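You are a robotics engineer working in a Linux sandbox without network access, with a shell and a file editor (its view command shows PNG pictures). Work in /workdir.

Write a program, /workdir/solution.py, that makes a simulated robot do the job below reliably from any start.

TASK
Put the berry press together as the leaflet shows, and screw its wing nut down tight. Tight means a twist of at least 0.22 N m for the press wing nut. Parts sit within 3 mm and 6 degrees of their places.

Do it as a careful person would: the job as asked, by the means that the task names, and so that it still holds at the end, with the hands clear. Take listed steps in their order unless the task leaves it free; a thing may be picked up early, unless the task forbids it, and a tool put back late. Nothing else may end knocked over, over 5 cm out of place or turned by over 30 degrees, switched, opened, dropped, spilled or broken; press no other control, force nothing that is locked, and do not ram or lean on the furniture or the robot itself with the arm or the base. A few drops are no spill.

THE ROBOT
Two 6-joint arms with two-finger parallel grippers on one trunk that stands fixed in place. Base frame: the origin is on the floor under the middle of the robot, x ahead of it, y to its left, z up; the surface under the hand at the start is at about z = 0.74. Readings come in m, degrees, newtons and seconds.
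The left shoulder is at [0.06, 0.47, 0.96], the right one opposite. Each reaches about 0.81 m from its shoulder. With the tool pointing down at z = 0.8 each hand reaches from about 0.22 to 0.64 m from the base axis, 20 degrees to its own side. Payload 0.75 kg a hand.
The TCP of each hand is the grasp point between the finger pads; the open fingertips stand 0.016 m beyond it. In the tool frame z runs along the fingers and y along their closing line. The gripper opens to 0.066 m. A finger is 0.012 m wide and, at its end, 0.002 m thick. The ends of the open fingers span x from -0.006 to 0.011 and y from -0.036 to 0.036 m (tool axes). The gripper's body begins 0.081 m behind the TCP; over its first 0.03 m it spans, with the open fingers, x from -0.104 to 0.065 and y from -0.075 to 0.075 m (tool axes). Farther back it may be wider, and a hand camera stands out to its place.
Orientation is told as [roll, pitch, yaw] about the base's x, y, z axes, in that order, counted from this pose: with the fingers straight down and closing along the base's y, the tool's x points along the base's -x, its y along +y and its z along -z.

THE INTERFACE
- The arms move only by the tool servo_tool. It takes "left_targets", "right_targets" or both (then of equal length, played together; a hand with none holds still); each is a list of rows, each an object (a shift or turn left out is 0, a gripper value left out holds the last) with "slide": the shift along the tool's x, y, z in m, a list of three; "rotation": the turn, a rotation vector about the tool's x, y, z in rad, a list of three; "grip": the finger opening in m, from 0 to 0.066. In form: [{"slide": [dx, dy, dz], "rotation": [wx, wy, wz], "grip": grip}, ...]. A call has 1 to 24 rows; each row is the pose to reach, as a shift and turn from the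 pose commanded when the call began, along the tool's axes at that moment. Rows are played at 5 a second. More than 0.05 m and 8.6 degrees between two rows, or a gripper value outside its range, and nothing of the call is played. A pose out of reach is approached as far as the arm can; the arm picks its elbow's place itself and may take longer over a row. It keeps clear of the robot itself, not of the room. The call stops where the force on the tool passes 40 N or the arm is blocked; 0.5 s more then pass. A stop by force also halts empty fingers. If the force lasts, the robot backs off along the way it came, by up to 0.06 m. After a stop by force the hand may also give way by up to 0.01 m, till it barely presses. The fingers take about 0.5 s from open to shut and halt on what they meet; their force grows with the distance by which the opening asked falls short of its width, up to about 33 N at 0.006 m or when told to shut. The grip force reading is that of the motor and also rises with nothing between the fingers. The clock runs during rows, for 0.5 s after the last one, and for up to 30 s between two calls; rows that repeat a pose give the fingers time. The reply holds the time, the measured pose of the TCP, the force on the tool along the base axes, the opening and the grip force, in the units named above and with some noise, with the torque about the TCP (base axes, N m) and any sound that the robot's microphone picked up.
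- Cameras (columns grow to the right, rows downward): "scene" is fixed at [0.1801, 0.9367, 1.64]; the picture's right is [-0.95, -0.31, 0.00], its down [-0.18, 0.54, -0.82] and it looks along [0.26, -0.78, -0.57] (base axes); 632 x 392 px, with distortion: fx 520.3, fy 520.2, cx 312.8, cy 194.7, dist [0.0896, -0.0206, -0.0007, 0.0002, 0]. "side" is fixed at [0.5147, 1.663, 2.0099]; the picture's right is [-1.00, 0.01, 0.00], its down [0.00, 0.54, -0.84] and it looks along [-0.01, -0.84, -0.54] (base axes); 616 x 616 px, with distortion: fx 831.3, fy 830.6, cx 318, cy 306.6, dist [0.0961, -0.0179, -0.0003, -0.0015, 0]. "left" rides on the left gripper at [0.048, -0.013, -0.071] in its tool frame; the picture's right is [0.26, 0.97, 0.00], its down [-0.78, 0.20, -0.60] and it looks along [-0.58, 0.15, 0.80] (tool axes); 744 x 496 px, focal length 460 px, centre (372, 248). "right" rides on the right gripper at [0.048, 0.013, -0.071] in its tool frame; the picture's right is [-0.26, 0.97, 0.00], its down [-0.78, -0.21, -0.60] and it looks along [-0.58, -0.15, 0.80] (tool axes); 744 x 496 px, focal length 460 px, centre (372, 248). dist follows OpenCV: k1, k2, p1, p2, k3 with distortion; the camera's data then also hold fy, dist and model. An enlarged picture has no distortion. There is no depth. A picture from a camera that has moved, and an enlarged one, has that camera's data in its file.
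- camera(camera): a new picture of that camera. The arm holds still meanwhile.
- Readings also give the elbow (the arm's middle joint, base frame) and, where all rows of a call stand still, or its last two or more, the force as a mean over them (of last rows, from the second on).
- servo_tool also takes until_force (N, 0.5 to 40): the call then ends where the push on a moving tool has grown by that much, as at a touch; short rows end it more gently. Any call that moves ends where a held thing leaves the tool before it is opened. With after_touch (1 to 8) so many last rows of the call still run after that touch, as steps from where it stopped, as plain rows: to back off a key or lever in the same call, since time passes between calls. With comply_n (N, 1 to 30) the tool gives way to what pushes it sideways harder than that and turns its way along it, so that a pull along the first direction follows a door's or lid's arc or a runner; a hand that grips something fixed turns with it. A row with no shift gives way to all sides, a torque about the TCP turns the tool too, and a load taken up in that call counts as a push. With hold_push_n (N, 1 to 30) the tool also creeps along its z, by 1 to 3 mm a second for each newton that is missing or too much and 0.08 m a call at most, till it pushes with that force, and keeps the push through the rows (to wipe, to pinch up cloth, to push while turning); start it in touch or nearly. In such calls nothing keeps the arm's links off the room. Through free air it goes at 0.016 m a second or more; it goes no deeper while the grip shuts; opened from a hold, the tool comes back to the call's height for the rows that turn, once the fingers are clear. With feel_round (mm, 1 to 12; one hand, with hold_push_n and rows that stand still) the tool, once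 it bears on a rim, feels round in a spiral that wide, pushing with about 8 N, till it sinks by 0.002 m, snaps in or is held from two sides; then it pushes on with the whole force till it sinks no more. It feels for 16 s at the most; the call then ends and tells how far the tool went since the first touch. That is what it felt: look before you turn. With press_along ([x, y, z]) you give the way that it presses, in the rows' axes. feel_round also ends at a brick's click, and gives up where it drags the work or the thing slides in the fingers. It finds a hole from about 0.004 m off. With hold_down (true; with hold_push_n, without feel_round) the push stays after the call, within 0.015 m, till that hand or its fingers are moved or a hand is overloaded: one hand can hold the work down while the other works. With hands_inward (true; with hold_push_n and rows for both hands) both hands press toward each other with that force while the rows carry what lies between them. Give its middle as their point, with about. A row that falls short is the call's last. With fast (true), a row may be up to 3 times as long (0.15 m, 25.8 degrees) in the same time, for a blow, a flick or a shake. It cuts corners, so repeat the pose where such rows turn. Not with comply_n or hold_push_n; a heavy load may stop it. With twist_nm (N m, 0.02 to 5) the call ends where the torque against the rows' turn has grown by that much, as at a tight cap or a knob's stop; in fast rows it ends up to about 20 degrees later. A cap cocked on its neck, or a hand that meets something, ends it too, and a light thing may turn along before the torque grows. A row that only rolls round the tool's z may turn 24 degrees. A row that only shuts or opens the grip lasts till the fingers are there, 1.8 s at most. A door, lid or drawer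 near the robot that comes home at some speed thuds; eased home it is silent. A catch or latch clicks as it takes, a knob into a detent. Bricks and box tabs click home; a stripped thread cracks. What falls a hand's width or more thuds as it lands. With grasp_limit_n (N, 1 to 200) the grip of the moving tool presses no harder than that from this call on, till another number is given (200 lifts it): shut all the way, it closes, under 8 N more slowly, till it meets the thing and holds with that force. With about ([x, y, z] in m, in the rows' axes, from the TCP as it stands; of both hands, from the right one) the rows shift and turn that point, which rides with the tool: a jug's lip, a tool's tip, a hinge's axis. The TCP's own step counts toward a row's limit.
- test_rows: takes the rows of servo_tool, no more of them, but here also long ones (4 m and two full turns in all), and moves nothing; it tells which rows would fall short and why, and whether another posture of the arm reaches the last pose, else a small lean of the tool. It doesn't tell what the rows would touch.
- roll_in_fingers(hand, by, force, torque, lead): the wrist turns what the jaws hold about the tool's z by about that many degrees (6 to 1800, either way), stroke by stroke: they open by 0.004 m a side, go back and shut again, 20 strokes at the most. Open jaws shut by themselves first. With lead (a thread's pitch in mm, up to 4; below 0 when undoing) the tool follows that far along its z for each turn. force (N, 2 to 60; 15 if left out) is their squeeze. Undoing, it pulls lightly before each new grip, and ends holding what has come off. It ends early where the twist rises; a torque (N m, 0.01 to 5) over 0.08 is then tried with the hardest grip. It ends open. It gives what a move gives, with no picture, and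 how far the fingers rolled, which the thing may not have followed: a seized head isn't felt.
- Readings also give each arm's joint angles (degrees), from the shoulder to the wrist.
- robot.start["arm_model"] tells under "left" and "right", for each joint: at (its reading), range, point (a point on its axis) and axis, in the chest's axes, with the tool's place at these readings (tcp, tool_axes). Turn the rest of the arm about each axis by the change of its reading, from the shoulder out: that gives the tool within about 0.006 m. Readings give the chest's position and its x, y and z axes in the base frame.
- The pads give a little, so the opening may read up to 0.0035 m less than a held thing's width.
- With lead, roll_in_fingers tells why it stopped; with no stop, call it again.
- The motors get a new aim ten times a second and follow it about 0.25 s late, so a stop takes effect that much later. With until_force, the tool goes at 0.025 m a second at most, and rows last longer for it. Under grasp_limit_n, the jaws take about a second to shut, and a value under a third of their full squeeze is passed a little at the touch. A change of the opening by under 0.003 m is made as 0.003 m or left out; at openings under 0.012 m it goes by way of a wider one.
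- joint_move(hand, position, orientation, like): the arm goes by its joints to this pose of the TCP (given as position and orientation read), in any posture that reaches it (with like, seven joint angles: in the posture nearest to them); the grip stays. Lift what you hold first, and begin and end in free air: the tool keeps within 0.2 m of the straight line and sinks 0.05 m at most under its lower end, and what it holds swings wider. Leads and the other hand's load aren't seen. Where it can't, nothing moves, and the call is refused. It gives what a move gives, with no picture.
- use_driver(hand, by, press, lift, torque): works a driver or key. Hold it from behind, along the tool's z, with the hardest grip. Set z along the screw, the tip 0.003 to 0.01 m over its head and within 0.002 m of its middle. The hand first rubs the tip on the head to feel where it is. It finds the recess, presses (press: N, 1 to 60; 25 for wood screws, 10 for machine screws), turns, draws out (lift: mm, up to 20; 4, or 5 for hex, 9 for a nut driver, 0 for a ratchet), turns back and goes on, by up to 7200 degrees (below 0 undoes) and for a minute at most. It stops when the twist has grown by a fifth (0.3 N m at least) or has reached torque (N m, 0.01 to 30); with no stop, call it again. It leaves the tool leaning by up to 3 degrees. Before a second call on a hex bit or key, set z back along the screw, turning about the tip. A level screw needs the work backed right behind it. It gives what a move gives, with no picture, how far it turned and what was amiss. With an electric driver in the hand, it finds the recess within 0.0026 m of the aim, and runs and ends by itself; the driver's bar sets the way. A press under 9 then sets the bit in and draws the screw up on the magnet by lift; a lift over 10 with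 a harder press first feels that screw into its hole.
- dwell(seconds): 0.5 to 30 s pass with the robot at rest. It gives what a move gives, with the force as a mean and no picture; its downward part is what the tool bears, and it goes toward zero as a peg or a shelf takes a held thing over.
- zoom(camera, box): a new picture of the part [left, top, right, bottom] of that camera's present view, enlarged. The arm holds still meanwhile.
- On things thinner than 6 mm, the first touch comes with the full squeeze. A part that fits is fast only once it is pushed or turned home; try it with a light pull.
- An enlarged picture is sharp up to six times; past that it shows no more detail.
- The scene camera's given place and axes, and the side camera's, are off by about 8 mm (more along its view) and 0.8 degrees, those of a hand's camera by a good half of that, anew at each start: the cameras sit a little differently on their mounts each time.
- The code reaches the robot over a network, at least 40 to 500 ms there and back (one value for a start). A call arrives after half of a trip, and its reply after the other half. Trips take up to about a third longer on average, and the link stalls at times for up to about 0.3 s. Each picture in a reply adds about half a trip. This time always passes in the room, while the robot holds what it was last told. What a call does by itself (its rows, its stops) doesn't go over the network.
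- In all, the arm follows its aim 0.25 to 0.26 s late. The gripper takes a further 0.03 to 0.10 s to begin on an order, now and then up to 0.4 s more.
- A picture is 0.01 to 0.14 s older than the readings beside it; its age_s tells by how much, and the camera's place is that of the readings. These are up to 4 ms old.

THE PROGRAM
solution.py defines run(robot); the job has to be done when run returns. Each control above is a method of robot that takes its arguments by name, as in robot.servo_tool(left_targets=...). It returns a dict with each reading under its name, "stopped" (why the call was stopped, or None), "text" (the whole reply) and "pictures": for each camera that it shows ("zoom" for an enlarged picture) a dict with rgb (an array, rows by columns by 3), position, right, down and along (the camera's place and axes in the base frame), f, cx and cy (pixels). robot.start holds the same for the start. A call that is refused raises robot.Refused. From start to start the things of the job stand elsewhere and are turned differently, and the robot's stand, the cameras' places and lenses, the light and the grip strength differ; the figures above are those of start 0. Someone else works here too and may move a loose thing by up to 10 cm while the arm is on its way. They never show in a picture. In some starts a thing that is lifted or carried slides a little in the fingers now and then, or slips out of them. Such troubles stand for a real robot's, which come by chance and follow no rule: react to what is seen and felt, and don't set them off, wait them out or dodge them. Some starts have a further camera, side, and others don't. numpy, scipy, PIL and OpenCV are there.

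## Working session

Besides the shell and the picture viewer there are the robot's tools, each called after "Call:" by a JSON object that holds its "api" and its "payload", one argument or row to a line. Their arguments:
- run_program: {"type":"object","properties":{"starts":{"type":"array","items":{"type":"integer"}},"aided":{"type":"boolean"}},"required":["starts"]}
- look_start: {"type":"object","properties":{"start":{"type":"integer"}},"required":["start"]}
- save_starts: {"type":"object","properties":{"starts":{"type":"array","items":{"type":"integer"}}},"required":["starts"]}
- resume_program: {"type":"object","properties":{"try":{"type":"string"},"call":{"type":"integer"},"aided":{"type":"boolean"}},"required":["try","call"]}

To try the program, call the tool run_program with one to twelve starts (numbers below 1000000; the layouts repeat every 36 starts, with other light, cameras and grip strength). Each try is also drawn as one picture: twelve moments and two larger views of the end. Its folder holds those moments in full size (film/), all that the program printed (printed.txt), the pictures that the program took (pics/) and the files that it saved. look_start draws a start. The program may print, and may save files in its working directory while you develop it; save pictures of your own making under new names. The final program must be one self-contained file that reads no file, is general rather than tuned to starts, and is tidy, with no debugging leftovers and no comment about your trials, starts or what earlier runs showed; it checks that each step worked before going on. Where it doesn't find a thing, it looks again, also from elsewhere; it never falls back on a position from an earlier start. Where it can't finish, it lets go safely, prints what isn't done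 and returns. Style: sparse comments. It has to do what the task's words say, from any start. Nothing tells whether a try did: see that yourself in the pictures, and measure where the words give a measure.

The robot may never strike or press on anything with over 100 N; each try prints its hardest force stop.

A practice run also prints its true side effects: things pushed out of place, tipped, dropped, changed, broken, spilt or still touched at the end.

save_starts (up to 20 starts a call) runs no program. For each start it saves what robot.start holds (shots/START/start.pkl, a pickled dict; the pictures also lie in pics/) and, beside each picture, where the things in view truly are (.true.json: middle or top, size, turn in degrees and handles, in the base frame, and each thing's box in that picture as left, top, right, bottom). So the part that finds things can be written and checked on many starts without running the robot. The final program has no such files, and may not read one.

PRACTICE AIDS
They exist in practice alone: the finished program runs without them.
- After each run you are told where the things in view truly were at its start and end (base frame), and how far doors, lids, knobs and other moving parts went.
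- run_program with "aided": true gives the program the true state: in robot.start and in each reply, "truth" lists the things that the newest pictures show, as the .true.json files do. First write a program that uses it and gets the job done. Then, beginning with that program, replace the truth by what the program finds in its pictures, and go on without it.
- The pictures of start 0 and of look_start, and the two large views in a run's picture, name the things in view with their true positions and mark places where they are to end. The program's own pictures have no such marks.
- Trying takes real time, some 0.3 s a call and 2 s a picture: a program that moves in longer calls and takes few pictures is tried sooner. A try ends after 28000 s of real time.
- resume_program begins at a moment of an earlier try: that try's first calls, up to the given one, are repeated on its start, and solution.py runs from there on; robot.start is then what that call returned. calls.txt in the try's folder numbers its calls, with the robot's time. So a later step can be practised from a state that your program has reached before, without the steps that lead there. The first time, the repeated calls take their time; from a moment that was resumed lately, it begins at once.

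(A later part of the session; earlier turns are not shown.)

```bash
cd /workdir && cat src/g_cell.py
```

```text
# ---------------------------------------------------------------- the work cell and what is seen in it

def resting(T, mm, deg):
    """The covariance of a thing at T that may have been shifted or turned on its support."""
    A = np.kron(np.eye(2), T[:3, :3].T)
    return A @ spread([mm, mm, 0.3], [0.15, 0.15, deg]) @ A.T


class Thing(Body):
    """A part, with the covariance of its pose; its frame's origin is the middle of its foot."""

    def __init__(self, name, shape, symmetry=0.0):
        super().__init__(shape, Frame(np.eye(4)))
        self.grasps, self.weight = [], 0.3
        self.name, self.symmetry, self.cov = name, symmetry, None
        self.middle = (shape.low + shape.high) / 2
        self.placed, self.home = False, None
        self.skin = shape.skin(0.009)

    @property
    def centre(self):
        return apply(self.frame.world, self.middle)

    def put(self, T, cov, parent=None):
        self.frame.parent, self.cov = parent, cov
        self.frame.T = np.array(T) if parent is None else inv(parent.world) @ T


class Eye:
    """A camera that stands in the room."""

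    def __init__(self, robot, name):
        self.robot, self.name = robot, name
        picture = robot.start['pictures'][name]
        self.whole, self.bulge = View(picture), picture.get('dist', [0])[0]
        self.frame, self.cov = self.whole.frame, spread([10, 10, 14], 0.8)

    def picture(self, centre, radius):
        """An enlarged view of a ball, or None if that is out of sight."""
        whole = self.whole
        uv, depth = whole.project(centre)
        if not whole.inside(uv, 0):
            return None
        off = uv - whole.centre
        uv = whole.centre + off * (1 + self.bulge * (off @ off) / whole.f ** 2)
        half = whole.size * np.clip(radius * whole.f / depth / whole.size.min(), 1 / 12, 0.5)
        uv = np.clip(uv, half, whole.size - half)
        reply = self.robot.zoom(camera=self.name, box=np.r_[uv - half, uv + half].tolist())
        return View(reply['pictures']['zoom'], self.frame)


class Cell:
    def __init__(self, robot):
        self.hands = []
        self.left, self.right = Hand(robot, 'left', self.hands), Hand(robot, 'right', self.hands)
        self.eyes = [Eye(robot, name) for name in ('scene', 'side') if name in robot.start['pictures']]
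        self.table = TABLE
        self.base, self.rack = Thing('base', base_shape(), 2 * np.pi), Thing('rack', rack_shape(True), np.pi)
        self.grid = Thing('drain grid', turned_shape([(43.6, 4), (14, 20)]))
        self.hoop = Thing('basket hoop', hoop_shape(), np.pi)
        self.plate = Thing('pressing plate', turned_shape([(46.8, 11.5), (14.8, 85)], 1.0))
        self.block = Thing('pressing block', ring_shape(24.95, 32, 1))
        self.collar = Thing('thrust collar', ring_shape(19, 11, 0))
        self.nut = Thing('wing nut', nut_shape(), np.pi)
        self.parts = [self.grid, self.hoop, self.plate, self.block, self.collar, self.nut]
        self.staves = []
        self.marks = [self.base, self.rack]
        self.things = self.marks + self.parts
        self.trunk = Body(Shape(), Frame(np.eye(4)))
        self.trunk.shape.block(pose([-0.1, 0, 0.5]), [0.62, 1.4, 0.87])

    def other(self, hand):
        return self.right if hand is self.left else self.left

    def known(self):
        return [thing for thing in self.things if thing.cov is not None]

    def space(self, hand, ignore=(), width=None, load=None, others=None):
        obstacles = [t for t in self.known() if t is not hand.held and t not in ignore]
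        if load is None and hand.held:
            load = apply(hand.held.frame.T, hand.held.skin)
        others = self.other(hand).bodies if others is None else others
        return Space(hand, obstacles + others + [self.trunk], self.table, width, load)

    def make_room(self, hand, poses):
        """Takes the other hand aside if it stands near any of the poses."""
        other, load = self.other(hand), apply(hand.held.frame.T, hand.held.skin) if hand.held else None
        if Space(hand, other.bodies, -np.inf, OPEN, load).clearance(hand.error.solve(np.array(poses))).min() < 0.02:
            others = hand.bodies + [body for T in poses for body in hand.bodies_at(T)]
            aside = self.viewpoints(other, poses[-1][:3, 3], (0.21, 0.27), (15, 30), others=others)
            self.go(other, aside[0] if aside else self.rest_pose(other))

    def go(self, hand, T, opening=None, polite=False):
        space = self.space(hand, width=opening and max(opening, hand.width))
        route = space.route(hand.error.solve(T))
        if route:
            return space.travel(route, opening)
        if polite:
            raise Trouble('no free way for the %s arm' % hand.name)
        self.go(self.other(hand), self.rest_pose(self.other(hand)), polite=True)
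        self.go(hand, T, opening, polite=True)

    def rest_pose(self, hand):
        """A drawn-in pose that hides the least of the table from the room's cameras."""
        area = np.array([[x, y, self.table + 0.05] for x in np.linspace(0.4, 0.75, 8) for y in np.linspace(-0.5, 0.3, 17)])
        side, options = np.sign(hand.chain.shoulder[1]), []
        for swing in side * np.radians([-15, 0, 15, 35] if side > 0 else [-15, 0, 12]):
            T = pose(hand.chain.shoulder + 0.2 * heading(swing) + 0.09 * EZ, leaning(swing, 5 * DEG))
            parts = zip([link.shape for link in hand.links] + [PALM], hand.chain.links(hand.chain.inverse(T)))
            hidden = sum(shape.hides(apply(inv(F), eye.frame.T[:3, 3]), apply(inv(F), area), 0.01).sum()
                         for shape, F in parts for eye in self.eyes)
            options.append((hidden + side * swing, T))
        return min(options, key=lambda option: option[0])[1]

    def rest(self, hand):
        self.go(hand, self.rest_pose(hand))

    def zooms(self, centre, radius):
        return [view for view in (eye.picture(centre, radius) for eye in self.eyes) if view]

    def stage(self, views, subjects, fingers=()):
        """Tells each view what to fit and what only hides; gives the frames that may move."""
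        marks = [t for t in self.marks if t.cov is not None and t not in subjects]
        scenery = self.known() + [body for hand in self.hands for body in hand.bodies]
        free = {thing.frame: thing.cov for thing in subjects}
        for view in views:
            owner = next((hand for hand in self.hands if view.frame is hand.camera), None)
            view.bodies = marks + list(subjects) + [f for h in fingers if h is not owner for f in h.fingers]
            view.screens = [b for b in scenery if b not in view.bodies + (owner.links + owner.bodies[-1:] if owner else [])]
        for hand in self.hands:
            if hand in fingers or hand.held in subjects or any(v.frame is hand.camera for v in views):
                free[hand.tool] = hand.error.covariance(hand.q)
        for eye in self.eyes:
            if any(view.frame is eye.frame for view in views):
                free[eye.frame] = eye.cov + spread(0.1, 0.005)
        return free

    def see(self, views, subjects=(), fingers=(), least=0.45, reach=None, keep=True):
        """Fits the views and takes over the result, unless too few of the expected edges were there."""
        free = self.stage(views, subjects, fingers)
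        before = {frame: frame.T.copy() for frame in free}
        for seed in range(3):
            fit = Fit(views, free).run(reach, seed)
            shares = [fit.share(body) for body in subjects] or [fit.share()]
            good = all(share > least and amount > 12 for share, amount in shares)
            if good and keep:
                break
            fit.result = {frame: frame.T for frame in free}
            for frame, T in before.items():
                frame.T = T.copy()
            if not keep:
                return fit
        else:
            return None
        places = [thing.frame.world for thing in subjects]
        for hand in self.hands:
            if hand.tool in free:
                hand.error.learn(hand.q, hand.tool.T, fit.covariance(hand.tool))
                hand.refresh()
        for eye in self.eyes:
            if eye.frame in free:
                eye.cov = fit.covariance(eye.frame)
        for thing, T in zip(subjects, places):
            thing.put(T, fit.covariance(thing.frame), thing.frame.parent)
        return fit

    def scan(self, views, thing, cov):
        """Turns a thing about its axis to the angle at which it fits the views best."""
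        T, options = thing.frame.world, []
        for angle in np.arange(0, thing.symmetry, 5 * DEG):
            thing.put(T @ upright((0, 0, 0), wrap(angle, thing.symmetry)), cov)
            fit = self.see(views, [thing], reach=0, keep=False)
            share, amount = fit.share(thing)
            options.append((amount * (share - 0.4), fit.result[thing.frame]))
        thing.put(max(options, key=first)[1], cov)

    def viewpoints(self, hand, point, distances=(0.22, 0.28), slopes=(35, 50), near=None, others=None):
        """Reachable, free tool poses whose camera sees a point above its fingertips; the handiest first."""
        space, found = self.space(hand, width=OPEN, others=others), []
        near = hand.q if near is None else hand.error.solve(near)
        towards = np.arctan2(*(point - hand.chain.shoulder)[1::-1])
        sight = unit(mm(0, 0, 45) - hand.camera.T[:3, 3])
        rise = np.arctan2(-sight[0], sight[2])
        for bearing in towards + np.radians(range(-75, 76, 15)):
            for distance in distances:
                for slope in np.radians(slopes):
                    R = leaning(bearing, np.pi / 2 - slope - rise)
                    T = pose(point - R @ (hand.camera.T[:3, 3] + distance * sight), R)
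                    room, clear = space.rate(T[None])
                    if room > 3 * DEG and clear > 0.025:
                        found.append((space.length(near, hand.error.solve(T)), T))
        return [T for _, T in sorted(found, key=lambda item: item[0])]

    def calibrate(self, hand):
        """Finds where the camera truly sits on the hand, from the fingers in its picture."""
        for attempt in range(6):
            view = hand.picture()
            view.bodies = hand.fingers
            hand.camera.T = hand.given_mount.copy()
            if Fit([view], {hand.camera: spread([3, 3, 6], 0.35)}).run(80, attempt).share()[0] > 0.8:
                return
            self.go(hand, shifted(self.rest_pose(hand), [0.05 + 0.03 * attempt, 0, -0.015 * attempt]))
        raise Trouble('the %s camera does not show its fingers' % hand.name)

    def search(self, thing, view, middle, radius, rests=None, spacing=2.5 * MM):
        """Looks for a thing on the table in one view, and takes over the best place that fits."""
        depth = view.project(middle)[1]
        finder = Finder(view, np.clip(0.65 * spacing * view.f / depth, 1, 12))
        if rests is None:
            rests = [upright((0, 0, 0), a) for a in np.arange(0, thing.symmetry or 0.1, 15 * DEG)]
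        was, best, thing.cov = (thing.frame.world, thing.cov), (0.66, None), None
        self.stage([view], [])
        for score, T in finder.best(thing.shape, rests, np.r_[middle[:2], self.table], radius, spacing):
            if score < 0.24:
                break
            thing.put(T, resting(T, 5, 8))
            fit = self.see([view], [thing], reach=4 * spacing * view.f / depth, keep=False)
            share, amount = fit.share(thing)
            view.bodies, view.screens = [thing], []
            share *= min(1, 1.4 * amount / view.edges(thing, whole=True)[4].sum())
            if share > best[0]:
                best = share, fit.result[thing.frame]
        if best[1] is not None:
            thing.put(best[1], resting(best[1], 5, 8))
            if self.see([view], [thing], reach=4 * spacing * view.f / depth):
                return True
        thing.put(*was)
        return False

    def prospects(self, places, radius):
        """Views of the places, one after another: from the room's cameras, then from the hands."""
        for eye in self.eyes:
            for place in places:
                view = eye.picture(place, radius)
                if view:
                    yield view, place
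        for pick in (0, -1):
            for place in places:
                hand = self.left if place[1] > 0 else self.right
                poses = self.viewpoints(hand, place, (0.28, 0.34), (50, 62))
                if poses:
                    self.go(hand, poses[pick])
                    yield hand.picture(), place

    def locate(self, things, places, radius=0.15, spacing=2.5 * MM):
        """Finds things that stand on the table near any of the places."""
        missing = list(things)
        for view, place in self.prospects(places, radius):
            for thing in list(missing):
                if self.search(thing, view, place, 1.6 * radius, spacing=spacing):
                    missing.remove(thing)
            if not missing:
                return
        raise Trouble('cannot find the ' + ', the '.join(thing.name for thing in missing))

    def survey(self):
        for hand in self.hands:
            hand.anchor()
            self.rest(hand)
            self.calibrate(hand)
        area = [np.array([x, y, self.table]) for y in (0, -0.25, 0.25, -0.45, 0.45) for x in (0.5, 0.68)]
        self.locate([self.base], area, 0.2, 5 * MM)
        self.table = self.base.frame.T[2, 3]
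        for eye in self.eyes:
            eye.cov = spread([10, 10, 14], 0.8)
            for radius in (0.25, 0.14):
                view = eye.picture(self.base.centre, radius)
                if view:
                    self.see([view])
        for hand in self.hands:
            self.train(hand)
        self.locate([self.rack], area[4:] + area[:4], 0.2, 5 * MM)
        self.go(self.left, self.viewpoints(self.left, self.rack.centre, (0.28, 0.34))[0])
        self.rack.cov = resting(self.rack.frame.T, 2, 0.5)
        self.see([self.left.picture()] + self.zooms(self.rack.centre, 0.2), [self.rack])
        self.rest(self.left)
        self.unpack()
        self.locate(self.parts, area[2:4] + area[6:8] + area[:2] + area[4:6] + area[8:])

    def unpack(self):
        """Tells the staves apart from their rack."""
        self.rack.shape = rack_shape()
        for x, y in RACK_SLOTS:
            self.staves.append(Thing('stave', stave_shape(), np.pi))
            self.staves[-1].put(self.rack.frame.T @ upright([x, y, RACK_FLOOR], np.pi / 2), spread(0.7, 0.5))
        self.things += self.staves

    def train(self, hand):
        """Learns the arm's errors from a few different views of the press's base."""
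        point, seen = apply(self.base.frame.T, [0, 0, FLOOR]), []
        for _ in range(8):
            poses = self.viewpoints(hand, point, (0.26, 0.32), (38, 55))
            if seen:
                Q = hand.error.solve(np.array(poses))
                poses = [poses[np.argmax(np.linalg.norm(Q[:, None] - seen, axis=2).min(1))]]
            self.go(hand, poses[0])
            seen.append(hand.q)
            if self.see([hand.picture()], least=0.6) and len(seen) >= 3:
                return self.rest(hand)
        raise Trouble('the %s hand cannot make out the base' % hand.name)
```

```bash
cd /workdir && cat src/h_handling.py src/i_job.py
```

```text
# ---------------------------------------------------------------- picking up and setting down

PAD = mm(3.3, 0, 9)
UNLOADED = np.zeros((0, 3))


class Grasp:
    """The tool's pose in a thing's frame, with the fingers' pads at a point of it."""

    def __init__(self, at, towards, tilt, width, spare):
        R = leaning(towards, tilt)
        self.T, self.tilt = pose(at - R @ PAD, R), tilt
        self.width, self.opening = width, min(width + 2 * spare, OPEN)
        self.release = min(width + 12 * MM, OPEN)


class Seat:
    """Where a thing is to stand.

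    entry: how far above that its foot meets what guides it; aside: where it waits to be measured;
    drop: how far above it may be let go where the hand has no room; stroke: how far it is then screwed on.
    """

    def __init__(self, T, entry=0.0, aside=(0, 0, 0), drop=0.0, stroke=0.0):
        self.T, self.entry, self.aside, self.drop, self.stroke = T, entry, np.array(aside, float), drop, stroke

    def raised(self, height, turn=0.0):
        return shifted(self.T, EZ * height) @ upright((0, 0, 0), turn)


def backed(T, distance):
    return T @ pose(-EZ * distance)


def way_out(T):
    return shifted(backed(T, 0.03), EZ * 0.008)


def merit(room, clear):
    if room < 0 or clear < 1.5 * MM:
        return -np.inf
    return -np.exp(-room / (7 * DEG)) - np.exp(-clear / (5 * MM))


class Handling(Cell):
    def turns(self, thing):
        return np.arange(0, 2 * np.pi - 0.01, thing.symmetry or 10 * DEG)

    def best_pick(self, hand, thing, grasp, T=None):
        """The merit and the tool's pose of the best way to take a thing that stands at T."""
        T = thing.frame.world if T is None else T
        others = self.space(hand, [thing], grasp.opening, UNLOADED, [])
        others.table -= 5 * MM
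        own = Space(hand, [Body(thing.shape, Frame(T))], -np.inf, grasp.opening)
        best = -np.inf, None
        for turn in self.turns(thing):
            at = T @ upright((0, 0, 0), turn) @ grasp.T
            way = np.array([backed(at, 0.045), backed(at, 0.022), at, shifted(at, EZ * 0.035)])
            score = merit(*others.rate(way))
            if score > best[0] and own.rate(way[:3])[1] > 0:
                best = score, at
        return best

    def way_down(self, grip, seat, turn, drop):
        heights = np.linspace(seat.entry + 8 * MM, drop, 2 + int(seat.entry / 0.03))
        way = [seat.raised(z, turn) @ grip for z in heights]
        way += [seat.raised(drop, turn - a) @ grip for a in np.arange(seat.stroke, 0, -0.4)[::-1]]
        return np.array([shifted(way[0], seat.aside)] + way + [way_out(way[-1])])

    def best_turn(self, hand, thing, grip, opening, seat):
        """The merit, the turn and the height of release of the best way to set a thing on its seat."""
        space = self.space(hand, [thing], opening, UNLOADED, [])
        space.table -= 5 * MM
        best = -np.inf, None, None
        for turn in np.arange(0, 2 * np.pi, 10 * DEG) if seat.stroke else self.turns(thing):
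            for drop in np.arange(0, seat.drop + MM, 4 * MM):
                room, clear = space.rate(self.way_down(grip, seat, turn, drop))
                score = merit(room, clear) - drop / 0.08
                if score > best[0]:
                    best = score, turn, drop
                if room < 0 or clear > 12 * MM:
                    break
        return best

    def check_place(self, hand, thing, mm, deg, least):
        thing.cov, views = resting(thing.frame.world, mm, deg), [hand.picture()]
        if not (self.see(views, [thing], least=least)
                or self.see(views + self.zooms(thing.centre, 0.12), [thing], least=least)):
            raise Lost('the %s is not where it was' % thing.name)
        return views

    def look_over(self, hand, thing, near):
        """Checks from a safe distance, on the way to a pose, that a thing still stands in its place."""
        for T in self.viewpoints(hand, thing.centre, (0.2, 0.25), (30, 45), near, [])[:1]:
            self.make_room(hand, [T])
            self.go(hand, T, OPEN)
            views = self.check_place(hand, thing, 3, 3, 0.6)
            if thing is self.hoop:
                self.scan(views, thing, resting(thing.frame.world, 0.3, 3))

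    def take(self, hand, thing, grasp):
        """Takes a standing thing and lifts it a little, unless a closer look calls for a new plan."""
        at, was = self.best_pick(hand, thing, grasp)[1], thing.frame.world
        self.make_room(hand, [at, backed(at, 0.045)])
        self.look_over(hand, thing, at)
        at = self.best_pick(hand, thing, grasp)[1]
        if at is None or np.abs(gap(was, thing.frame.world)[3:]).max() > 15 * DEG:
            return
        grip, thing.home = inv(thing.frame.world) @ at, thing.frame.world
        self.go(hand, backed(at, 0.045), grasp.opening)
        self.check_place(hand, thing, 2, 2, 0.5)
        hand.hold = grasp
        hand.glide(backed(thing.frame.world @ grip, 0.02))
        self.check_place(hand, thing, 1.5, 1.5, 0.45)
        at = thing.frame.world @ grip
        hand.glide(at, relax=False)
        hand.settle(apply(at, PAD), PAD, 1.0 * MM, 1.2 * MM, 3)
        hand.relax()
        hand.grip(0, 5)
        if not -4.5 * MM < hand.width - grasp.width < 2.5 * MM:
            raise Lost('the fingers missed the ' + thing.name)
        across = hand.tool.T[:3, 1]
        T = shifted(thing.frame.world, across * (across @ (apply(hand.tool.T, PAD) - apply(at, PAD))))
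        thing.put(T, spread(0.7, 1), hand.tool)
        hand.held = thing
        hand.friction.load(thing.weight)
        hand.glide(shifted(hand.tool.T, EZ * 0.035), 0.005, free=False)
        self.feel(hand)

    def loosened(self, hand, mm, deg):
        """The covariance of a held thing that may have slid along the pads or swung between them."""
        back = inv(hand.held.frame.T)
        R, o = back[:3, :3], apply(back, PAD)
        A = np.block([[R, np.cross(o, R.T).T], [np.zeros((3, 3)), R]])
        return A @ spread([mm, 0.3 * mm, mm], [0.4 * deg, deg, 0.4 * deg]) @ A.T

    def feel(self, hand):
        if not hand.holding():
            raise Lost('the %s slipped out of the fingers' % hand.held.name)

    def post(self, watcher, thing, point, way):
        """Brings a hand to where it has a good view of a thing near a point, clear of the other's way."""
        hand = self.other(watcher)
        others = hand.bodies + [b for T in way[[1, len(way) // 2, -2, -1]] for b in hand.bodies_at(T)]
        options, was = [], watcher.tool.T
        poses = self.viewpoints(watcher, point, (0.21, 0.27), (22, 38, 52), others=others)
        if self.space(watcher, others=others).clearance(watcher.q) > 0.02:
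            poses.append(was)
        for T in poses:
            watcher.tool.T = T
            seen = self.in_sight(thing, watcher.camera, watcher.lens_data)
            sight = unit((point - watcher.camera.world[:3, 3]) * [1, 1, 0])
            across = np.linalg.norm(np.cross(sight, unit(hand.tool.T[:3, 2] * [1, 1, 0])))
            score = np.sqrt(seen[0] * (20 + min(seen[1], 500))) * (0.7 + across)
            options.append((score * (1.3 if T is was else 1), T))
        watcher.tool.T = was
        best = max(options, key=first, default=(0, self.rest_pose(watcher)))[1]
        if best is not was:
            self.go(watcher, best, OPEN, polite=True)

    def in_sight(self, thing, frame, lens):
        """How much of a thing and of the base a camera would show."""
        probe = copy.copy(self.eyes[0].whole)
        probe.frame, (probe.f, probe.size, probe.centre) = frame, lens
        self.stage([probe], [thing])
        return [probe.edges(body)[4].sum() for body in (thing, self.base)]

    def room_view(self, thing):
        """An enlarged picture from the fixed camera that has the better sight of a thing."""
        def sight(eye):
            return self.in_sight(thing, eye.frame, (4 * eye.whole.f, 4 * eye.whole.size, 4 * eye.whole.centre))[0]

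        centre = thing.centre + 0.05 * unit(self.base.centre - thing.centre)
        view = max(self.eyes, key=sight).picture(centre, 0.12)
        return [view] if view else []

    def all_views(self, thing):
        return [hand.picture() for hand in self.hands] + self.room_view(thing)

    def watch(self, hand, mm, deg):
        """Measures where the held thing is, with all cameras."""
        thing = hand.held
        self.feel(hand)
        views, known = self.all_views(thing), thing.cov
        for scale, least in ((1, 0.68), (4, 0.6), (9, 0.55)):
            thing.cov = known + self.loosened(hand, scale * mm, scale * deg)
            if self.see(views, [thing], least=least):
                return
        raise Trouble('cannot make out the %s in the hand' % thing.name)

    def hover(self, hand, seat):
        """Brings the held thing to just above the entry of its seat; gives the turn and the drop."""
        thing, height = hand.held, seat.entry + 11 * MM

        def plan():
            _, turn, drop = self.best_turn(hand, thing, inv(thing.frame.T), hand.hold.release, seat)
            if turn is None:
                raise Trouble('no way to set the %s down' % thing.name)
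            return turn, drop

        turn, drop = plan()
        way = self.way_down(inv(thing.frame.T), seat, turn, drop)
        self.make_room(hand, way)
        self.go(hand, shifted(way[0], EZ * 8 * MM))
        self.post(self.other(hand), thing, apply(seat.raised(height), thing.middle * 0.5) - EZ * 0.02, way)
        self.watch(hand, 1.5, 3)
        if thing.symmetry:
            turn = plan()[0]
        for _ in range(4):
            hand.glide(seat.raised(height, turn) @ inv(thing.frame.T))
            self.watch(hand, 0.5, 0.7)
            off = np.abs(gap(seat.raised(height, turn), thing.frame.world))
            if off[:3].max() < 5 * MM and off[3:].max() < 2 * DEG:
                break
        hand.glide(seat.raised(height - 6 * MM, turn) @ inv(thing.frame.T), relax=False)
        hand.settle(seat.raised(height - 6 * MM)[:3, 3], thing.frame.T[:3, 3])
        return turn, drop

    def set_down(self, hand, seat):
        thing = hand.held
        turn, drop = self.hover(hand, seat)
        for _ in range(3):
            if all(hand.lower(seat.raised(height)[:3, 3], thing.frame.T[:3, 3], pace, 0.5 * MM) < 3 * MM
                   for height, pace in ((max(seat.entry - 24 * MM, drop), 4 * MM), (drop, 8 * MM))):
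                break
            hand.relax()
            self.watch(hand, 1.5, 3)
            off = gap(seat.raised(0, turn), thing.frame.world)
            self.note(hand, drop, seat)
            if off[2] < max(seat.drop, 3 * MM) and np.hypot(*off[3:5]) < 4 * DEG:
                break
            if off[2] > seat.entry - 0.012:
                raise Trouble('the %s does not go in' % thing.name)
            hand.lift(6 * MM)
            hand.glide(seat.raised(off[2] + 6 * MM, turn) @ inv(thing.frame.T), 0.003, free=False)
        else:
            raise Trouble('the %s does not go down' % thing.name)
        self.note(hand, drop, seat)
        if seat.stroke:
            self.watch(hand, 1, 2)
            down = gap(seat.T, thing.frame.world)[2] - 3 * MM
            poses = [seat.raised(down, turn - a) @ inv(thing.frame.T) for a in np.linspace(0, seat.stroke, 25)[1:]]
            hand.follow(hand.error.solve(poses), free=False, relax=False)
        self.let_go(hand)
        thing.put(seat.raised(0, turn - seat.stroke), spread(1, 1))

    def let_go(self, hand):
        if hand.held:
            hand.held.put(hand.held.frame.world, hand.held.cov)
        hand.held = None
        hand.friction.load(0)
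        hand.relax()
        hand.grip(hand.hold.release)
        hand.glide(way_out(hand.tool.T), 0.005)
        hand.hold = None

    def note(self, *args):
        pass


# ---------------------------------------------------------------- the job

def grasps(at, towards, width, spare, tilts):
    return [Grasp(mm(*at), towards * DEG, tilt * DEG, width * MM, spare * MM) for tilt in tilts]


class Job(Handling):
    def __init__(self, robot):
        super().__init__(robot)
        self.grid.grasps = grasps((0, 0, 16), 0, 28, 10, np.arange(45, 61, 2.5))
        self.plate.grasps = grasps((0, 0, 76), 0, 29.6, 10, range(30, 51, 4))
        self.block.grasps = grasps((0, 0, 21), 0, 50, 8, range(20, 61, 5))
        self.collar.grasps = grasps((0, 0, 11.5), 0, 38, 10, range(20, 56, 5))
        self.hoop.grasps = [g for way in (90, -90) for g in grasps((59.8, 0, 29), way, 5.9, 8, range(10, 51, 5))]
        self.nut.grasps = grasps((0, 0, 12.5), 0, 25.6, 8, range(30, 61, 5))
        self.grid.weight, self.hoop.weight, self.plate.weight, self.block.weight, self.collar.weight = 0.8, 1.5, 4.5, 0.5, 0.7
        self.stave_grasps = grasps((0, 0, 100), 0, 9.9, 7, range(10, 66, 5))

    def unpack(self):
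        super().unpack()
        for stave in self.staves:
            stave.grasps = self.stave_grasps

    def on_rod(self, height, drop=0.0):
        return Seat(self.base.frame.T @ pose(EZ * height), ROD_TOP - height, drop=drop)

    def socket(self, angle):
        T = self.base.frame.T @ upright((0, 0, 0), angle * DEG)
        return Seat(T @ upright([SOCKET_RADIUS, 0, FLOOR], np.pi / 2), SOCKET_TOP - FLOOR, 0.025 * T[:3, 0])

    def spots(self, thing):
        """Seats on the bare table between the arms and the press."""
        radius = np.hypot(*thing.skin[:, :2].T).max()
        edge = self.base.frame.T[:3, 3] - EX * (0.16 + radius)
        for aside in (0.05, 0.0, -0.05):
            place = edge + EY * aside
            others = [t for t in self.known() if t is not thing]
            if all(t.shape.distance(apply(inv(t.frame.world), [place + EZ * 0.005]))[0] > radius + 0.03 for t in others):
                for yaw in np.arange(0, thing.symmetry or 0.1, 15 * DEG):
                    yield Seat(upright(place, yaw))

    def plan(self, thing, seat):
        """The hand, the grasp and the next seat: the final one, or a spot from where it is within reach."""
        ways = [(hand, grasp) for hand in self.hands for grasp in thing.grasps]
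        sets = [self.best_turn(hand, thing, g.T, g.release, seat)[0] - 0.3 * (g.tilt - 0.55) ** 2 for hand, g in ways]
        picks = [self.best_pick(hand, thing, grasp)[0] for hand, grasp in ways]
        direct = np.add(sets, picks)
        options = [(direct.max(), *ways[direct.argmax()], seat)]
        if direct.max() < max(sets) - 1.0:
            firsts, seconds = ([i for i in np.argsort(scores)[::-1][:n] if scores[i] > -np.inf]
                               for scores, n in ((picks, 8), (sets, 3)))
            for spot in self.spots(thing):
                onward = max([sets[i] + self.best_pick(*ways[i][:1], thing, ways[i][1], spot.T)[0] for i in seconds],
                             default=-np.inf)
                for i in firsts:
                    hand, grasp = ways[i]
                    if onward + picks[i] - 0.7 > max(options, key=first)[0]:
                        score = self.best_turn(hand, thing, grasp.T, grasp.release, spot)[0]
                        options.append((onward + picks[i] + score - 0.7, hand, grasp, spot))
        best = max(options, key=first)
        if best[0] == -np.inf:
            raise Trouble('the %s is out of reach' % thing.name)
        return best[1:]

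    def sits(self, thing, seat):
        """Whether the pictures show the thing on the seat."""
        turn = np.round(yaw_of(inv(seat.T) @ thing.frame.world) / np.pi) * np.pi
        T = seat.raised(0, turn)
        thing.put(T, spread(1.5, 2))
        if not self.see(self.all_views(thing), [thing], least=0.62):
            return False
        off = np.abs(gap(T, thing.frame.world))
        thing.placed = np.linalg.norm(off[:3]) < 2.8 * MM and np.linalg.norm(off[3:5 + bool(thing.symmetry)]) < 5 * DEG
        return thing.placed

    def back_off(self, hand, seat):
        """Gets a hand that met with trouble into free air."""
        if hand.holding():
            foot = hand.held.frame.world[:3, 3] - seat.T[:3, 3]
            rise = seat.entry + 0.015 - foot[2] if np.hypot(*foot[:2]) < 0.015 else 0.0
            hand.lift(max(rise, 0.01))
        elif hand.hold:
            self.let_go(hand)
        for arm in self.hands:
            arm.anchor()

    def put_aside(self, hand):
        """Stands the held thing on the table."""
        thing = hand.held
        spots = list(self.spots(thing))
        if abs(thing.home[2, 3] - self.table) < 3 * MM:
            spots.append(Seat(upright(np.r_[thing.home[:2, 3], self.table], yaw_of(thing.home))))
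        if not spots:
            raise Trouble('no free place for the ' + thing.name)
        grip = inv(thing.frame.T)
        self.set_down(hand, max(spots, key=lambda spot: self.best_turn(hand, thing, grip, hand.hold.release, spot)[0]))

    def find(self, thing, seat):
        """Looks for a thing that has been moved or has fallen."""
        place = np.r_[thing.centre[:2], self.table]
        was, thing.cov = thing.frame.world, None
        for hand in self.hands:
            self.rest(hand)
        if np.hypot(*(place - seat.T[:3, 3])[:2]) < 0.03 and seat.entry and self.sits(thing, seat):
            return
        for T in [was] + [thing.home] * (thing.home is not None):
            thing.put(T, resting(T, 3, 4))
            if self.see(self.zooms(thing.centre, 0.12), [thing], least=0.75):
                return
        thing.put(was, None)
        self.locate([thing], [place] + [place + 0.15 * heading(a) for a in np.radians([0, 90, 180, 270])])

    def fit(self, thing, seat):
        """Brings a thing to its seat, by way of the table where need be, and makes up for mishaps."""
        hand, goal, mishaps, misses, shaken = self.right, seat, 0, 0, False
        for _ in range(50):
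            try:
                if shaken:
                    self.back_off(hand, goal)
                    shaken = False
                if thing.cov is None:
                    self.find(thing, seat)
                elif not hand.held:
                    hand, grasp, goal = self.plan(thing, seat)
                    self.take(hand, thing, grasp)
                    misses = 0
                elif misses % 3 == 2:
                    self.put_aside(hand)
                else:
                    self.set_down(hand, goal)
                    if goal is seat and not self.sits(thing, seat):
                        raise Lost('the %s does not sit in its place' % thing.name)
            except Trouble as trouble:
                print(trouble)
                mishaps, misses, shaken = mishaps + 1, misses + 1, True
                if isinstance(trouble, Lost) or (hand.held and not hand.holding()):
                    thing.cov = None
                if mishaps > 9:
                    raise
            if thing.placed:
                return
        raise Trouble('the %s does not get to its place' % thing.name)

    def withdraw(self):
        """Sets down what is still held and takes both hands away."""
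        for hand in self.hands:
            for move in (lambda: hand.holding() and self.put_aside(hand),
                         lambda: hand.hold and not hand.holding() and self.let_go(hand),
                         lambda: self.rest(hand)):
                try:
                    move()
                except Trouble as trouble:
                    print(trouble)

    def next_stave(self):
        """The stave in the rack that stands nearest to the left arm's side."""
        return max((s for s in self.staves if not s.placed), key=lambda s: 3 * s.centre[1] - s.centre[0])
```

```bash
cd /workdir && cat src/j_nut.py src/z_run.py; cat exp/trace.py exp/full.py; cat ev.sh t.sh; cat build.py; nproc
```

```text
# ---------------------------------------------------------------- the wing nut

TIP, PITCH = mm(3.3, 0, 14), 1.7 * MM
WING_RADIUS, WING_HEIGHT = 24 * MM, 26 * MM
THREAD = 10 * MM  # from where the nut meets the thread down to its seat


def circling(centre, R, angles):
    """Tool poses, all turned alike, with the shut fingertips on the circle of the nut's wings."""
    return np.array([pose(centre + WING_RADIUS * heading(a) + EZ * WING_HEIGHT - R @ TIP, R) for a in angles])


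class Press(Job):
    def __init__(self, robot):
        super().__init__(robot)
        self.wing_grasps = [(grasp, ahead * DEG) for ahead in (0, 12)
                            for grasp in grasps((-23, 0, 24), 0, 5.3, 9, range(35, 56, 5))]

    def bearing(self, hand, point):
        return np.arctan2(*(point - hand.chain.shoulder)[1::-1])

    def nudge(self, hand):
        """Pushes a wing of the nut round on the table, till the wings line up with the arm."""
        nut = self.nut

        def plan(tilt, way):
            T = nut.frame.world
            towards = self.bearing(hand, T[:3, 3])
            off = way * ((way * (yaw_of(T) - towards)) % np.pi)
            angles = np.linspace(off + way * 40 * DEG, max(20 * DEG, abs(off) - 65 * DEG) * way, 14)
            arc = circling(T[:3, 3] - EZ * 2 * MM, leaning(towards, tilt), towards + angles)
            poses = np.array([shifted(arc[0], EZ * 0.035), *arc, shifted(arc[-1], EZ * 0.03)])
            return merit(*self.space(hand, [nut], 0.0, others=[]).rate(poses)) - abs(off) - 0.3 * tilt, poses

        choice = max([(t * DEG, way) for t in range(25, 66, 5) for way in (1, -1)], key=lambda c: plan(*c)[0])
        score, poses = plan(*choice)
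        if score == -np.inf:
            raise Trouble('the wing nut is out of reach')
        self.make_room(hand, poses)
        self.look_over(hand, nut, poses[0])
        self.go(hand, plan(*choice)[1][0], OPEN)
        self.check_place(hand, nut, 2, 2, 0.5)
        poses = plan(*choice)[1]
        hand.grip(0)
        hand.glide(poses[1])
        hand.follow(hand.error.solve(poses[2:-1]), free=False)
        hand.glide(poses[-1])
        nut.cov = None

    def plan(self, thing, seat):
        for _ in range(4 * (thing is self.nut)):
            T = thing.frame.world
            hand = self.left if T[1, 3] > 0 else self.right
            lined_up = upright(T[:3, 3], self.bearing(hand, T[:3, 3]))
            now, best = (max(self.best_pick(hand, thing, g, P)[0] for g in thing.grasps) for P in (T, lined_up))
            if now > min(best - 0.15, -0.6):
                break
            self.nudge(hand)
            self.find(thing, seat)
        return super().plan(thing, seat)

    def sits(self, thing, seat):
        if thing is not self.nut:
            return super().sits(thing, seat)
        thing.put(seat.raised(0, yaw_of(inv(seat.T) @ thing.frame.world)), spread(1, 1))
        thing.placed = self.sight_nut(self.all_views(thing), 1.5, 5) and self.nut_gap() < THREAD + 3 * MM
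        return thing.placed

    def threaded(self, angle=0.0, press=0.0):
        """The nut's pose on the rod's axis, screwed on by an angle."""
        T = inv(self.base.frame.T) @ self.nut.frame.world
        return self.base.frame.T @ upright(EZ * (T[2, 3] - press - angle * PITCH / (2 * np.pi)), yaw_of(T) - angle)

    def nut_gap(self):
        return gap(self.base.frame.T, self.nut.frame.world)[2] - NUT_SEAT

    def sight_nut(self, views, mm, deg):
        """Measures the nut on the rod; where it does not fit as expected, tries it at all angles."""
        nut, T = self.nut, self.threaded()
        nut.put(T, spread([0.15, 0.15, mm], [0.4, 0.4, deg]))
        if self.see(views, [nut], least=0.68):
            return True
        self.scan(views, nut, spread([0.2, 0.2, 1.5], [0.5, 0.5, 3]))
        if self.see(views, [nut], least=0.55):
            return True
        nut.put(T, nut.cov)
        return False

    def best_stroke(self, way):
        """The hand, the grasp, its pose on the nut, its lead and the angle of the longest stroke."""
        angles, options = way * np.arange(0, 121, 5) * DEG, []
        poses = np.array([self.threaded(a) for a in angles])
        for hand in self.hands:
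            for grasp, ahead in self.wing_grasps:
                space = self.space(hand, [self.nut], grasp.opening, UNLOADED, [])
                for turn in (0, np.pi):
                    grip = upright((0, 0, 0), turn - way * ahead) @ grasp.T
                    Q, before = hand.error.solve(poses @ grip), hand.error.solve(poses @ backed(grip, 0.035))
                    room = np.minimum(hand.chain.room(Q), hand.chain.room(before))
                    n = np.argmin(np.r_[room > 5 * DEG, False])
                    n = n and np.argmin(np.r_[space.clearance(Q[:n]) > 2 * MM, False])
                    if n > 3:
                        score = abs(angles[n - 1]) - 2 * ahead + 0.2 * np.median(room[:n])
                        options.append((score, hand, grasp, grip, ahead, angles[n - 1]))
        if not options:
            raise Trouble('no hand can turn the wing nut')
        return max(options, key=first)[1:]

    def stroke(self, way=1):
        """Turns the nut by a wing as far as one hand can; tells how hard it held against the jaws (1: tight)."""
        nut = self.nut
        hand, grasp, grip, ahead, angle = self.best_stroke(way)
        self.make_room(hand, [backed(self.threaded(a) @ grip, back) for a in (0, angle / 2, angle) for back in (0.035, 0)])
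        self.go(hand, backed(self.threaded() @ grip, 0.035), grasp.opening)
        planned = yaw_of(nut.frame.world)
        if not self.sight_nut([hand.picture()], 0.7, 3):
            raise Lost('cannot make out the wing nut on the rod')
        if abs(wrap(yaw_of(nut.frame.world) - planned)) > 10 * DEG:
            return 0.0
        at, hand.hold = self.threaded() @ grip, copy.copy(grasp)
        hand.glide(at, relax=False)
        hand.settle(apply(at, PAD), PAD, 1.2 * MM, 1.5 * MM, 2)
        if not -3.5 * MM < hand.grip(0, 3) - grasp.width < 7 * MM:
            raise Lost('the fingers missed the wing nut')
        enough = np.interp(hand.squeeze, [20, 33], mm(10, 6))
        angles = np.linspace(0, angle, int(abs(angle) / (5 * DEG) + 1.5))[1:]
        for piece in np.array_split(angles, np.ceil(len(angles) / (3 if self.nut_gap() < 1.5 * MM else 8))):
            poses = np.array([self.threaded(a, 1.5 * MM) for a in piece]) @ grip
            hand.follow(hand.error.solve(poses), free=False, relax=False)
            pried = hand.width - grasp.width
            if pried > enough:
                break
        nut.put(self.threaded(piece[-1] + way * (ahead - np.clip(8 * pried / MM, 0, 8 + 3.3 * abs(pried) / MM) * DEG)), nut.cov)
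        self.note(hand, angle, pried)
        hand.hold.release = max(grasp.release, hand.width + 10 * MM)
        self.let_go(hand)
        if not self.sight_nut([hand.picture()], 0.7, 8):
            raise Lost('cannot make out the wing nut on the rod')
        return pried / enough if pried > 2.5 * MM else 0.0

    def screw_down(self):
        """Screws till the nut lies on the collar and its wing pries the jaws open."""
        centre = gap(self.base.frame.T, self.collar.frame.T)[:2]
        self.collar.put(self.base.frame.T @ pose([*centre, COLLAR_SEAT]), self.collar.cov)
        self.marks.append(self.collar)
        shaken, jams, held = False, 0, 0.0
        for _ in range(60):
            try:
                if shaken:
                    for hand in self.hands:
                        if hand.hold:
                            self.let_go(hand)
                        hand.anchor()
                    self.look_at_nut()
                    shaken = False
                before, held = held, self.stroke()
                if held >= 1 or (held and before):
                    self.look_at_nut()
                    if self.nut_gap() < 1.2 * MM:
                        return
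                    jams += 1
                    if jams > 3:
                        break
                    self.stroke(-1)
            except Trouble as trouble:
                print(trouble)
                shaken = True
        raise Trouble('the wing nut does not come down tight')

    def look_at_nut(self):
        for hand in self.hands:
            self.go(hand, (self.viewpoints(hand, self.nut.centre, (0.21, 0.27), (15, 30)) or [self.rest_pose(hand)])[0], OPEN)
        if not self.sight_nut(self.all_views(self.nut), 1.5, 5):
            raise Lost('cannot make out the wing nut on the rod')


# ---------------------------------------------------------------- the leaflet's steps

def steps(press):
    """Each step's name, and what does it."""
    def staves(angles):
        for angle in angles:
            press.fit(press.next_stave(), press.socket(angle))

    def hoop():
        T = press.base.frame.T @ upright([0, 0, FLOOR + STAVE[2] - HOOP_LEDGE], np.pi / 2)
        press.fit(press.hoop, Seat(T, HOOP_LEDGE))

    def nut():
        seat = press.on_rod(NUT_SEAT + THREAD)
        seat.stroke = 90 * DEG
        press.fit(press.nut, seat)

    return [('finding the parts', press.survey),
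            ('the drain grid', lambda: press.fit(press.grid, press.on_rod(FLOOR, 24 * MM))),
            ('the far staves', lambda: staves((20, 60, 340, 300))),
            ('the near staves', lambda: staves((100, 220, 180, 260, 140))),
            ('the hoop', hoop),
            ('the plate', lambda: press.fit(press.plate, press.on_rod(PLATE_SEAT, 12 * MM))),
            ('the block', lambda: press.fit(press.block, press.on_rod(BLOCK_SEAT))),
            ('the collar', lambda: press.fit(press.collar, press.on_rod(COLLAR_SEAT))),
            ('starting the wing nut', nut),
            ('screwing the wing nut tight', press.screw_down)]


def run(robot):
    press = Press(robot)
    todo = steps(press)
    try:
        while todo:
            todo[0][1]()
            todo.pop(0)
        print('The press is put together and its wing nut is tight.')
    except Trouble as trouble:
        print('Gave up, as %s. Not done: %s.' % (trouble, ', '.join(name for name, _ in todo)))
    press.withdraw()


# ---- dev tracer
import pickle, time as _time, sys as _sys
np.set_printoptions(precision=2, suppress=True, linewidth=200)
class Trace:
    start_path = None; dump = (); n = 0; calls = 0; truth = {}; t = 0; save = True; verbose = False; cell = None
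_out = open('trace.txt', 'w')
def note(*a):
    print('[%d %.0fs]' % (Trace.calls, Trace.t), *a, file=_out, flush=True)
def fmt(d): return '(%s | %s)' % (' '.join('%.1f' % (x / MM) for x in d[:3]), ' '.join('%.1f' % (x / DEG) for x in d[3:]))
def overlay(view):
    im = view.rgb[..., ::-1].copy()
    cols = [(0, 255, 0), (255, 255, 0), (255, 0, 255), (0, 255, 255), (255, 128, 0)]
    for k, b in enumerate(view.bodies):
        for u in view.edges(b)[2]: cv2.circle(im, (int(u[0] * 16), int(u[1] * 16)), 9, cols[k % 5], -1, cv2.LINE_AA, 4)
    return im
class Spy:
    def __init__(s, robot): s.r = robot; s.start = robot.start; s.Refused = robot.Refused; s.take(robot.start)
    def take(s, r):
        Trace.t = r.get('time_s', Trace.t)
        if r.get('truth'):
            Trace.last = r['truth']
            for t in r['truth']: Trace.truth[t['name']] = t
    def __getattr__(s, name):
        f = getattr(s.r, name)
        def g(**k):
            Trace.calls += 1
            r = f(**k); s.take(r)
            if r.get('stopped'): note('STOPPED', name, r['stopped'])
            txt = r.get('text', '')
            for line in txt.split('\n'):
                if any(w in line.lower() for w in ('sound', 'heard', 'thud', 'click', 'crack', 'slid', 'left the')): note('TEXT', line)
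            return r
        return g
def owner(cell, frame):
    for h in cell.hands:
        if frame is h.camera or frame is h.tool: return h.name
    for e in cell.eyes:
        if frame is e.frame: return e.name
    for t in cell.things:
        if frame is t.frame: return t.name
    return '?'
_see = Cell.see
def see(self, views, subjects=(), *a, **k):
    frames = [h.tool for h in self.hands] + [e.frame for e in self.eyes] + [t.frame for t in subjects]
    before = [f.T.copy() for f in frames]; t0 = _time.time()
    pre = state(self) if k.get('keep', True) else None
    fit = _see(self, views, subjects, *a, **k)
    caller = _sys._getframe(1).f_code.co_name
    if pre and (fit is None or caller in Trace.dump):
        pickle.dump((pre, [(owner(self, v.frame), cv2.imencode('.png', v.rgb)[1], v.f, v.centre) for v in views], [self.things.index(t) for t in subjects], a, k, fit and state(self)), open('see%03d.pkl' % (Trace.n + 1), 'wb'))
    if k.get('keep', True):
        Trace.n += 1
        moved = ['%s%s' % (owner(self, f), fmt(gap(b, f.T))) for f, b in zip(frames, before) if np.abs(f.T - b).max() > 1e-9]
        sh = 'FAILED' if fit is None else ' '.join('%s/%s:%.2f(%d)' % (owner(self, v.frame)[:2], owner(self, b.frame)[-5:], s, n) for (v, b), (s, n) in fit.support.items())
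        note('see#%d' % Trace.n, _sys._getframe(1).f_code.co_name, sh, '>', ' '.join(moved), '%.1fs' % (_time.time() - t0))
        if Trace.save:
            for v in views: cv2.imwrite('v%03d_%s.jpg' % (Trace.n, owner(self, v.frame)), overlay(v), [1, 88])
    elif Trace.verbose:
        note('   try', subjects[0].name, '%.2f(%d)' % fit.share(subjects[0]), np.round(fit.result[subjects[0].frame][:3, 3] * 1000))
    return fit
Cell.see = see
def in_base(cell, thing):
    D = inv(cell.base.frame.T) @ thing.frame.world
    return 'xyz %s yaw %.1f tilt %.1f' % (np.round(D[:3, 3] * 1000, 1), yaw_of(D) / DEG, tilt_of(D) / DEG)

def _note(self, hand, height, seat):
    if not isinstance(seat, Seat):
        return note('STROKE', hand.name[0], 't%.0f a%.0f pried %.1f Mz %.2f' % (hand.hold.tilt / DEG, height / DEG, seat / MM, hand.torque @ hand.tool.T[:3, 2]), in_base(self, self.nut)[14:], truth_of(self, self.nut)[:34])
    note('   lower to %.0f:' % (height / MM), fmt(gap(seat.T, hand.held.frame.world)), 'F', hand.force, 'w %.1f' % (hand.width / MM), 'load %.1f' % hand.friction.x[24])
Handling.note = _note
def wrap_method(cls, name, after=None):
    f = getattr(cls, name)
    def g(self, *a, **k):
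        t0 = _time.time()
        r = f(self, *a, **k)
        if after: after(self, r, _time.time() - t0, *a, **k)
        return r
    setattr(cls, name, g)
wrap_method(Hand, 'grip', lambda h, r, t, w, *a: note('grip', h.name, '%.0f -> %.1f' % (w / MM, r / MM), h.squeeze, 'q', np.round(h.q / DEG)))
wrap_method(Job, 'plan', lambda c, r, t, th, seat: note('plan', th.name, r[0].name, 'tilt %.0f' % (r[1].tilt / DEG), 'direct' if r[2] is seat else 'via %s yaw %.0f' % (r[2].T[:2, 3], yaw_of(r[2].T) / DEG), '%.1fs' % t))
wrap_method(Job, 'sits', lambda c, r, t, th, seat: note('SITS', r, th.name, in_base(c, th), truth_of(c, th)))
def truth_of(cell, thing):
    c = thing.centre - cell.base.frame.T[:3, 3]
    c = cell.base.frame.T[:3, :3].T @ c
    cands = [t for t in getattr(Trace, 'last', []) if thing.name in t['name']]
    if not cands: return 'no truth'
    t = min(cands, key=lambda t: np.linalg.norm(np.array(t['centre']) - [.53, -.05, .74] - c))
    return 'TRUE %s yaw %s tilt %s; believed %s' % (np.round((np.array(t['centre']) - [.53, -.05, .74]) * 1000), t['yaw'], t['tilt'], np.round(c * 1000, 1))

HAND_KEYS = ('angles', 'width', 'squeeze', 'force', 'torque', 'q', 'aim')
def state(cell):
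    return copy.deepcopy(dict(calls=Trace.calls, n=Trace.n, table=cell.table, start=Trace.start_path,
             hands=[dict(ex=h.error.x, eP=h.error.P, el=h.error.last, fx=h.friction.x, fP=h.friction.P, cam=h.camera.T,
                         held=h.held and cell.things.index(h.held), hold=h.hold and vars(h.hold), **{k: getattr(h, k) for k in HAND_KEYS}) for h in cell.hands],
             eyes=[(e.frame.T, e.cov) for e in cell.eyes],
             things=[(t.name, t.frame.T, t.cov, t.placed) for t in cell.things], extra=getattr(cell, 'extra', None)))
def snap(cell, tag):
    pickle.dump(state(cell), open('snap_%s.pkl' % tag, 'wb'))
    note('SNAP', tag, 'call', Trace.calls)
def begin(robot, cls, path=None):
    import os
    if path is None:
        Trace.start_path = None
        pickle.dump(dict(robot.start), open('start.pkl', 'wb'))
        return cls(Spy(robot))
    s = pickle.load(open(path, 'rb'))
    Trace.start_path = s['start'] or os.path.join(os.path.dirname(path), 'start.pkl')
    spy = Spy(robot); spy.start = pickle.load(open(Trace.start_path, 'rb'))
    cell = cls(spy)
    restore(cell, s)
    return cell
def restore(cell, s):
    Trace.calls, Trace.n, cell.table, cell.extra = s['calls'], s['n'], s['table'], s['extra']
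    if len(s['things']) > len(cell.things):
        cell.rack.cov = spread(1, 1); cell.unpack()
    for t, (name, T, cov, placed) in zip(cell.things, s['things']):
        t.frame.T, t.cov, t.placed = T, cov, placed
    for e, (T, cov) in zip(cell.eyes, s['eyes']): e.frame.T, e.cov = T, cov
    for h, d in zip(cell.hands, s['hands']):
        h.error.x, h.error.P, h.error.last, h.friction.x, h.friction.P, h.camera.T = (d[k] for k in ('ex', 'eP', 'el', 'fx', 'fP', 'cam'))
        if len(h.friction.x) == 24: h.friction.x, h.friction.P = np.r_[h.friction.x, 0], np.pad(h.friction.P, (0, 1))
        for k in HAND_KEYS: setattr(h, k, d[k])
        for finger, side in zip(h.fingers, (1, -1)): finger.frame.T = pose(EY * side * h.width / 2)
        h.refresh()
        if d['held'] is not None:
            h.held = cell.things[d['held']]; h.held.frame.parent = h.tool
        if d['hold']:
            h.hold = Grasp.__new__(Grasp); vars(h.hold).update(d['hold'])
def _slide(h, r, t, target, point=(0, 0, 0), *a, **k):
    if Trace.slides: note('      slide miss', np.round((apply(h.tool.T, point) - target) / MM, 1), 'z %.1f' % ((apply(h.tool.T, point)[2] - TABLE) / MM), 'F', h.force, 'w %.1f' % (h.width / MM))
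Trace.slides = False
wrap_method(Hand, 'slide', _slide)

_print = print
def print(*a, **k):
    if 'file' not in k: note('PRINT', *a)
    _print(*a, **k)

_steps_fit = Job.fit
def _fit(self, thing, seat):
    _steps_fit(self, thing, seat)
    self.count = getattr(self, 'count', 0) + 1
    snap(self, '%02d' % sum(t.placed for t in self.things))
Job.fit = _fit
wrap_method(Press, 'nudge', lambda c, r, t, h: note('nudged', h.name))
wrap_method(Press, 'sits', lambda c, r, t, th, seat: th is c.nut and note('SITS', r, th.name, in_base(c, th), truth_of(c, th)))
wrap_method(Job, 'find', lambda c, r, t, th, seat: note('FOUND', th.name, in_base(c, th), truth_of(c, th)))

def run(robot):
    import traceback
    t0 = _time.time()
    press = begin(robot, Press, RESUME)
    todo = steps(press)
    if RESUME:
        n = sum(t.placed for t in press.things)
        if n < 10:
            order = (20, 60, 340, 300, 100, 220, 180, 260, 140)[max(n - 1, 0):]
            todo = todo[1:2] * (n == 0) + [('staves', lambda: [press.fit(press.next_stave(), press.socket(a)) for a in order])] + todo[4:]
        else:
            todo = todo[n - 6:]
    try:
        while todo:
            todo[0][1]()
            if todo[0][0].startswith('finding'): snap(press, '00')
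            todo.pop(0)
        print('DONE', in_base(press, press.nut), truth_of(press, press.nut))
    except Trouble as trouble:
        print('Gave up, as %s. Not done: %s.' % (trouble, ', '.join(name for name, _ in todo)))
        snap(press, 'end')
    except Exception:
        print('CRASH', traceback.format_exc())
        snap(press, 'end')
    press.withdraw()
    print('real %.0f s, robot %.0f s, calls %d' % (_time.time() - t0, Trace.t, Trace.calls))
RESUME = None
#!/bin/bash
# ev.sh NNN : events of all tries of a run
for r in $(ls -d runs/$1_start* | sort -V); do echo "== $r"; grep "PRINT\|FOUND\|FAILED\|TEXT" $r/trace.txt | grep -v "sight_nut FAILED\|PRINT real\|held thing left.*TEXT\|TEXT stopped" | sed 's/; believed.*//; s/; the commanded.*//' | cut -c1-${W:-170};  grep "SITS.*wing" $r/trace.txt | sed 's/.*\] yaw \([-0-9.]*\) tilt.*TRUE.*/start yaw \1/' | tr '\n' ' '; grep STROKE $r/trace.txt | tail -1 | cut -c1-70; done
#!/bin/bash
# t.sh rundir [pattern-to-drop]
grep -v "search\|train\|survey s${2:+\\|$2}" $1/trace.txt | cut -c1-${W:-200}
import sys,glob
# python3 build.py [extra files...]  -> solution.py
parts=sorted(glob.glob('/workdir/src/[a-y]_*.py'))+(sys.argv[1:] or ['/workdir/src/z_run.py'])
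open('/workdir/solution.py','w').write(''.join(open(p).read() for p in parts))
2
```

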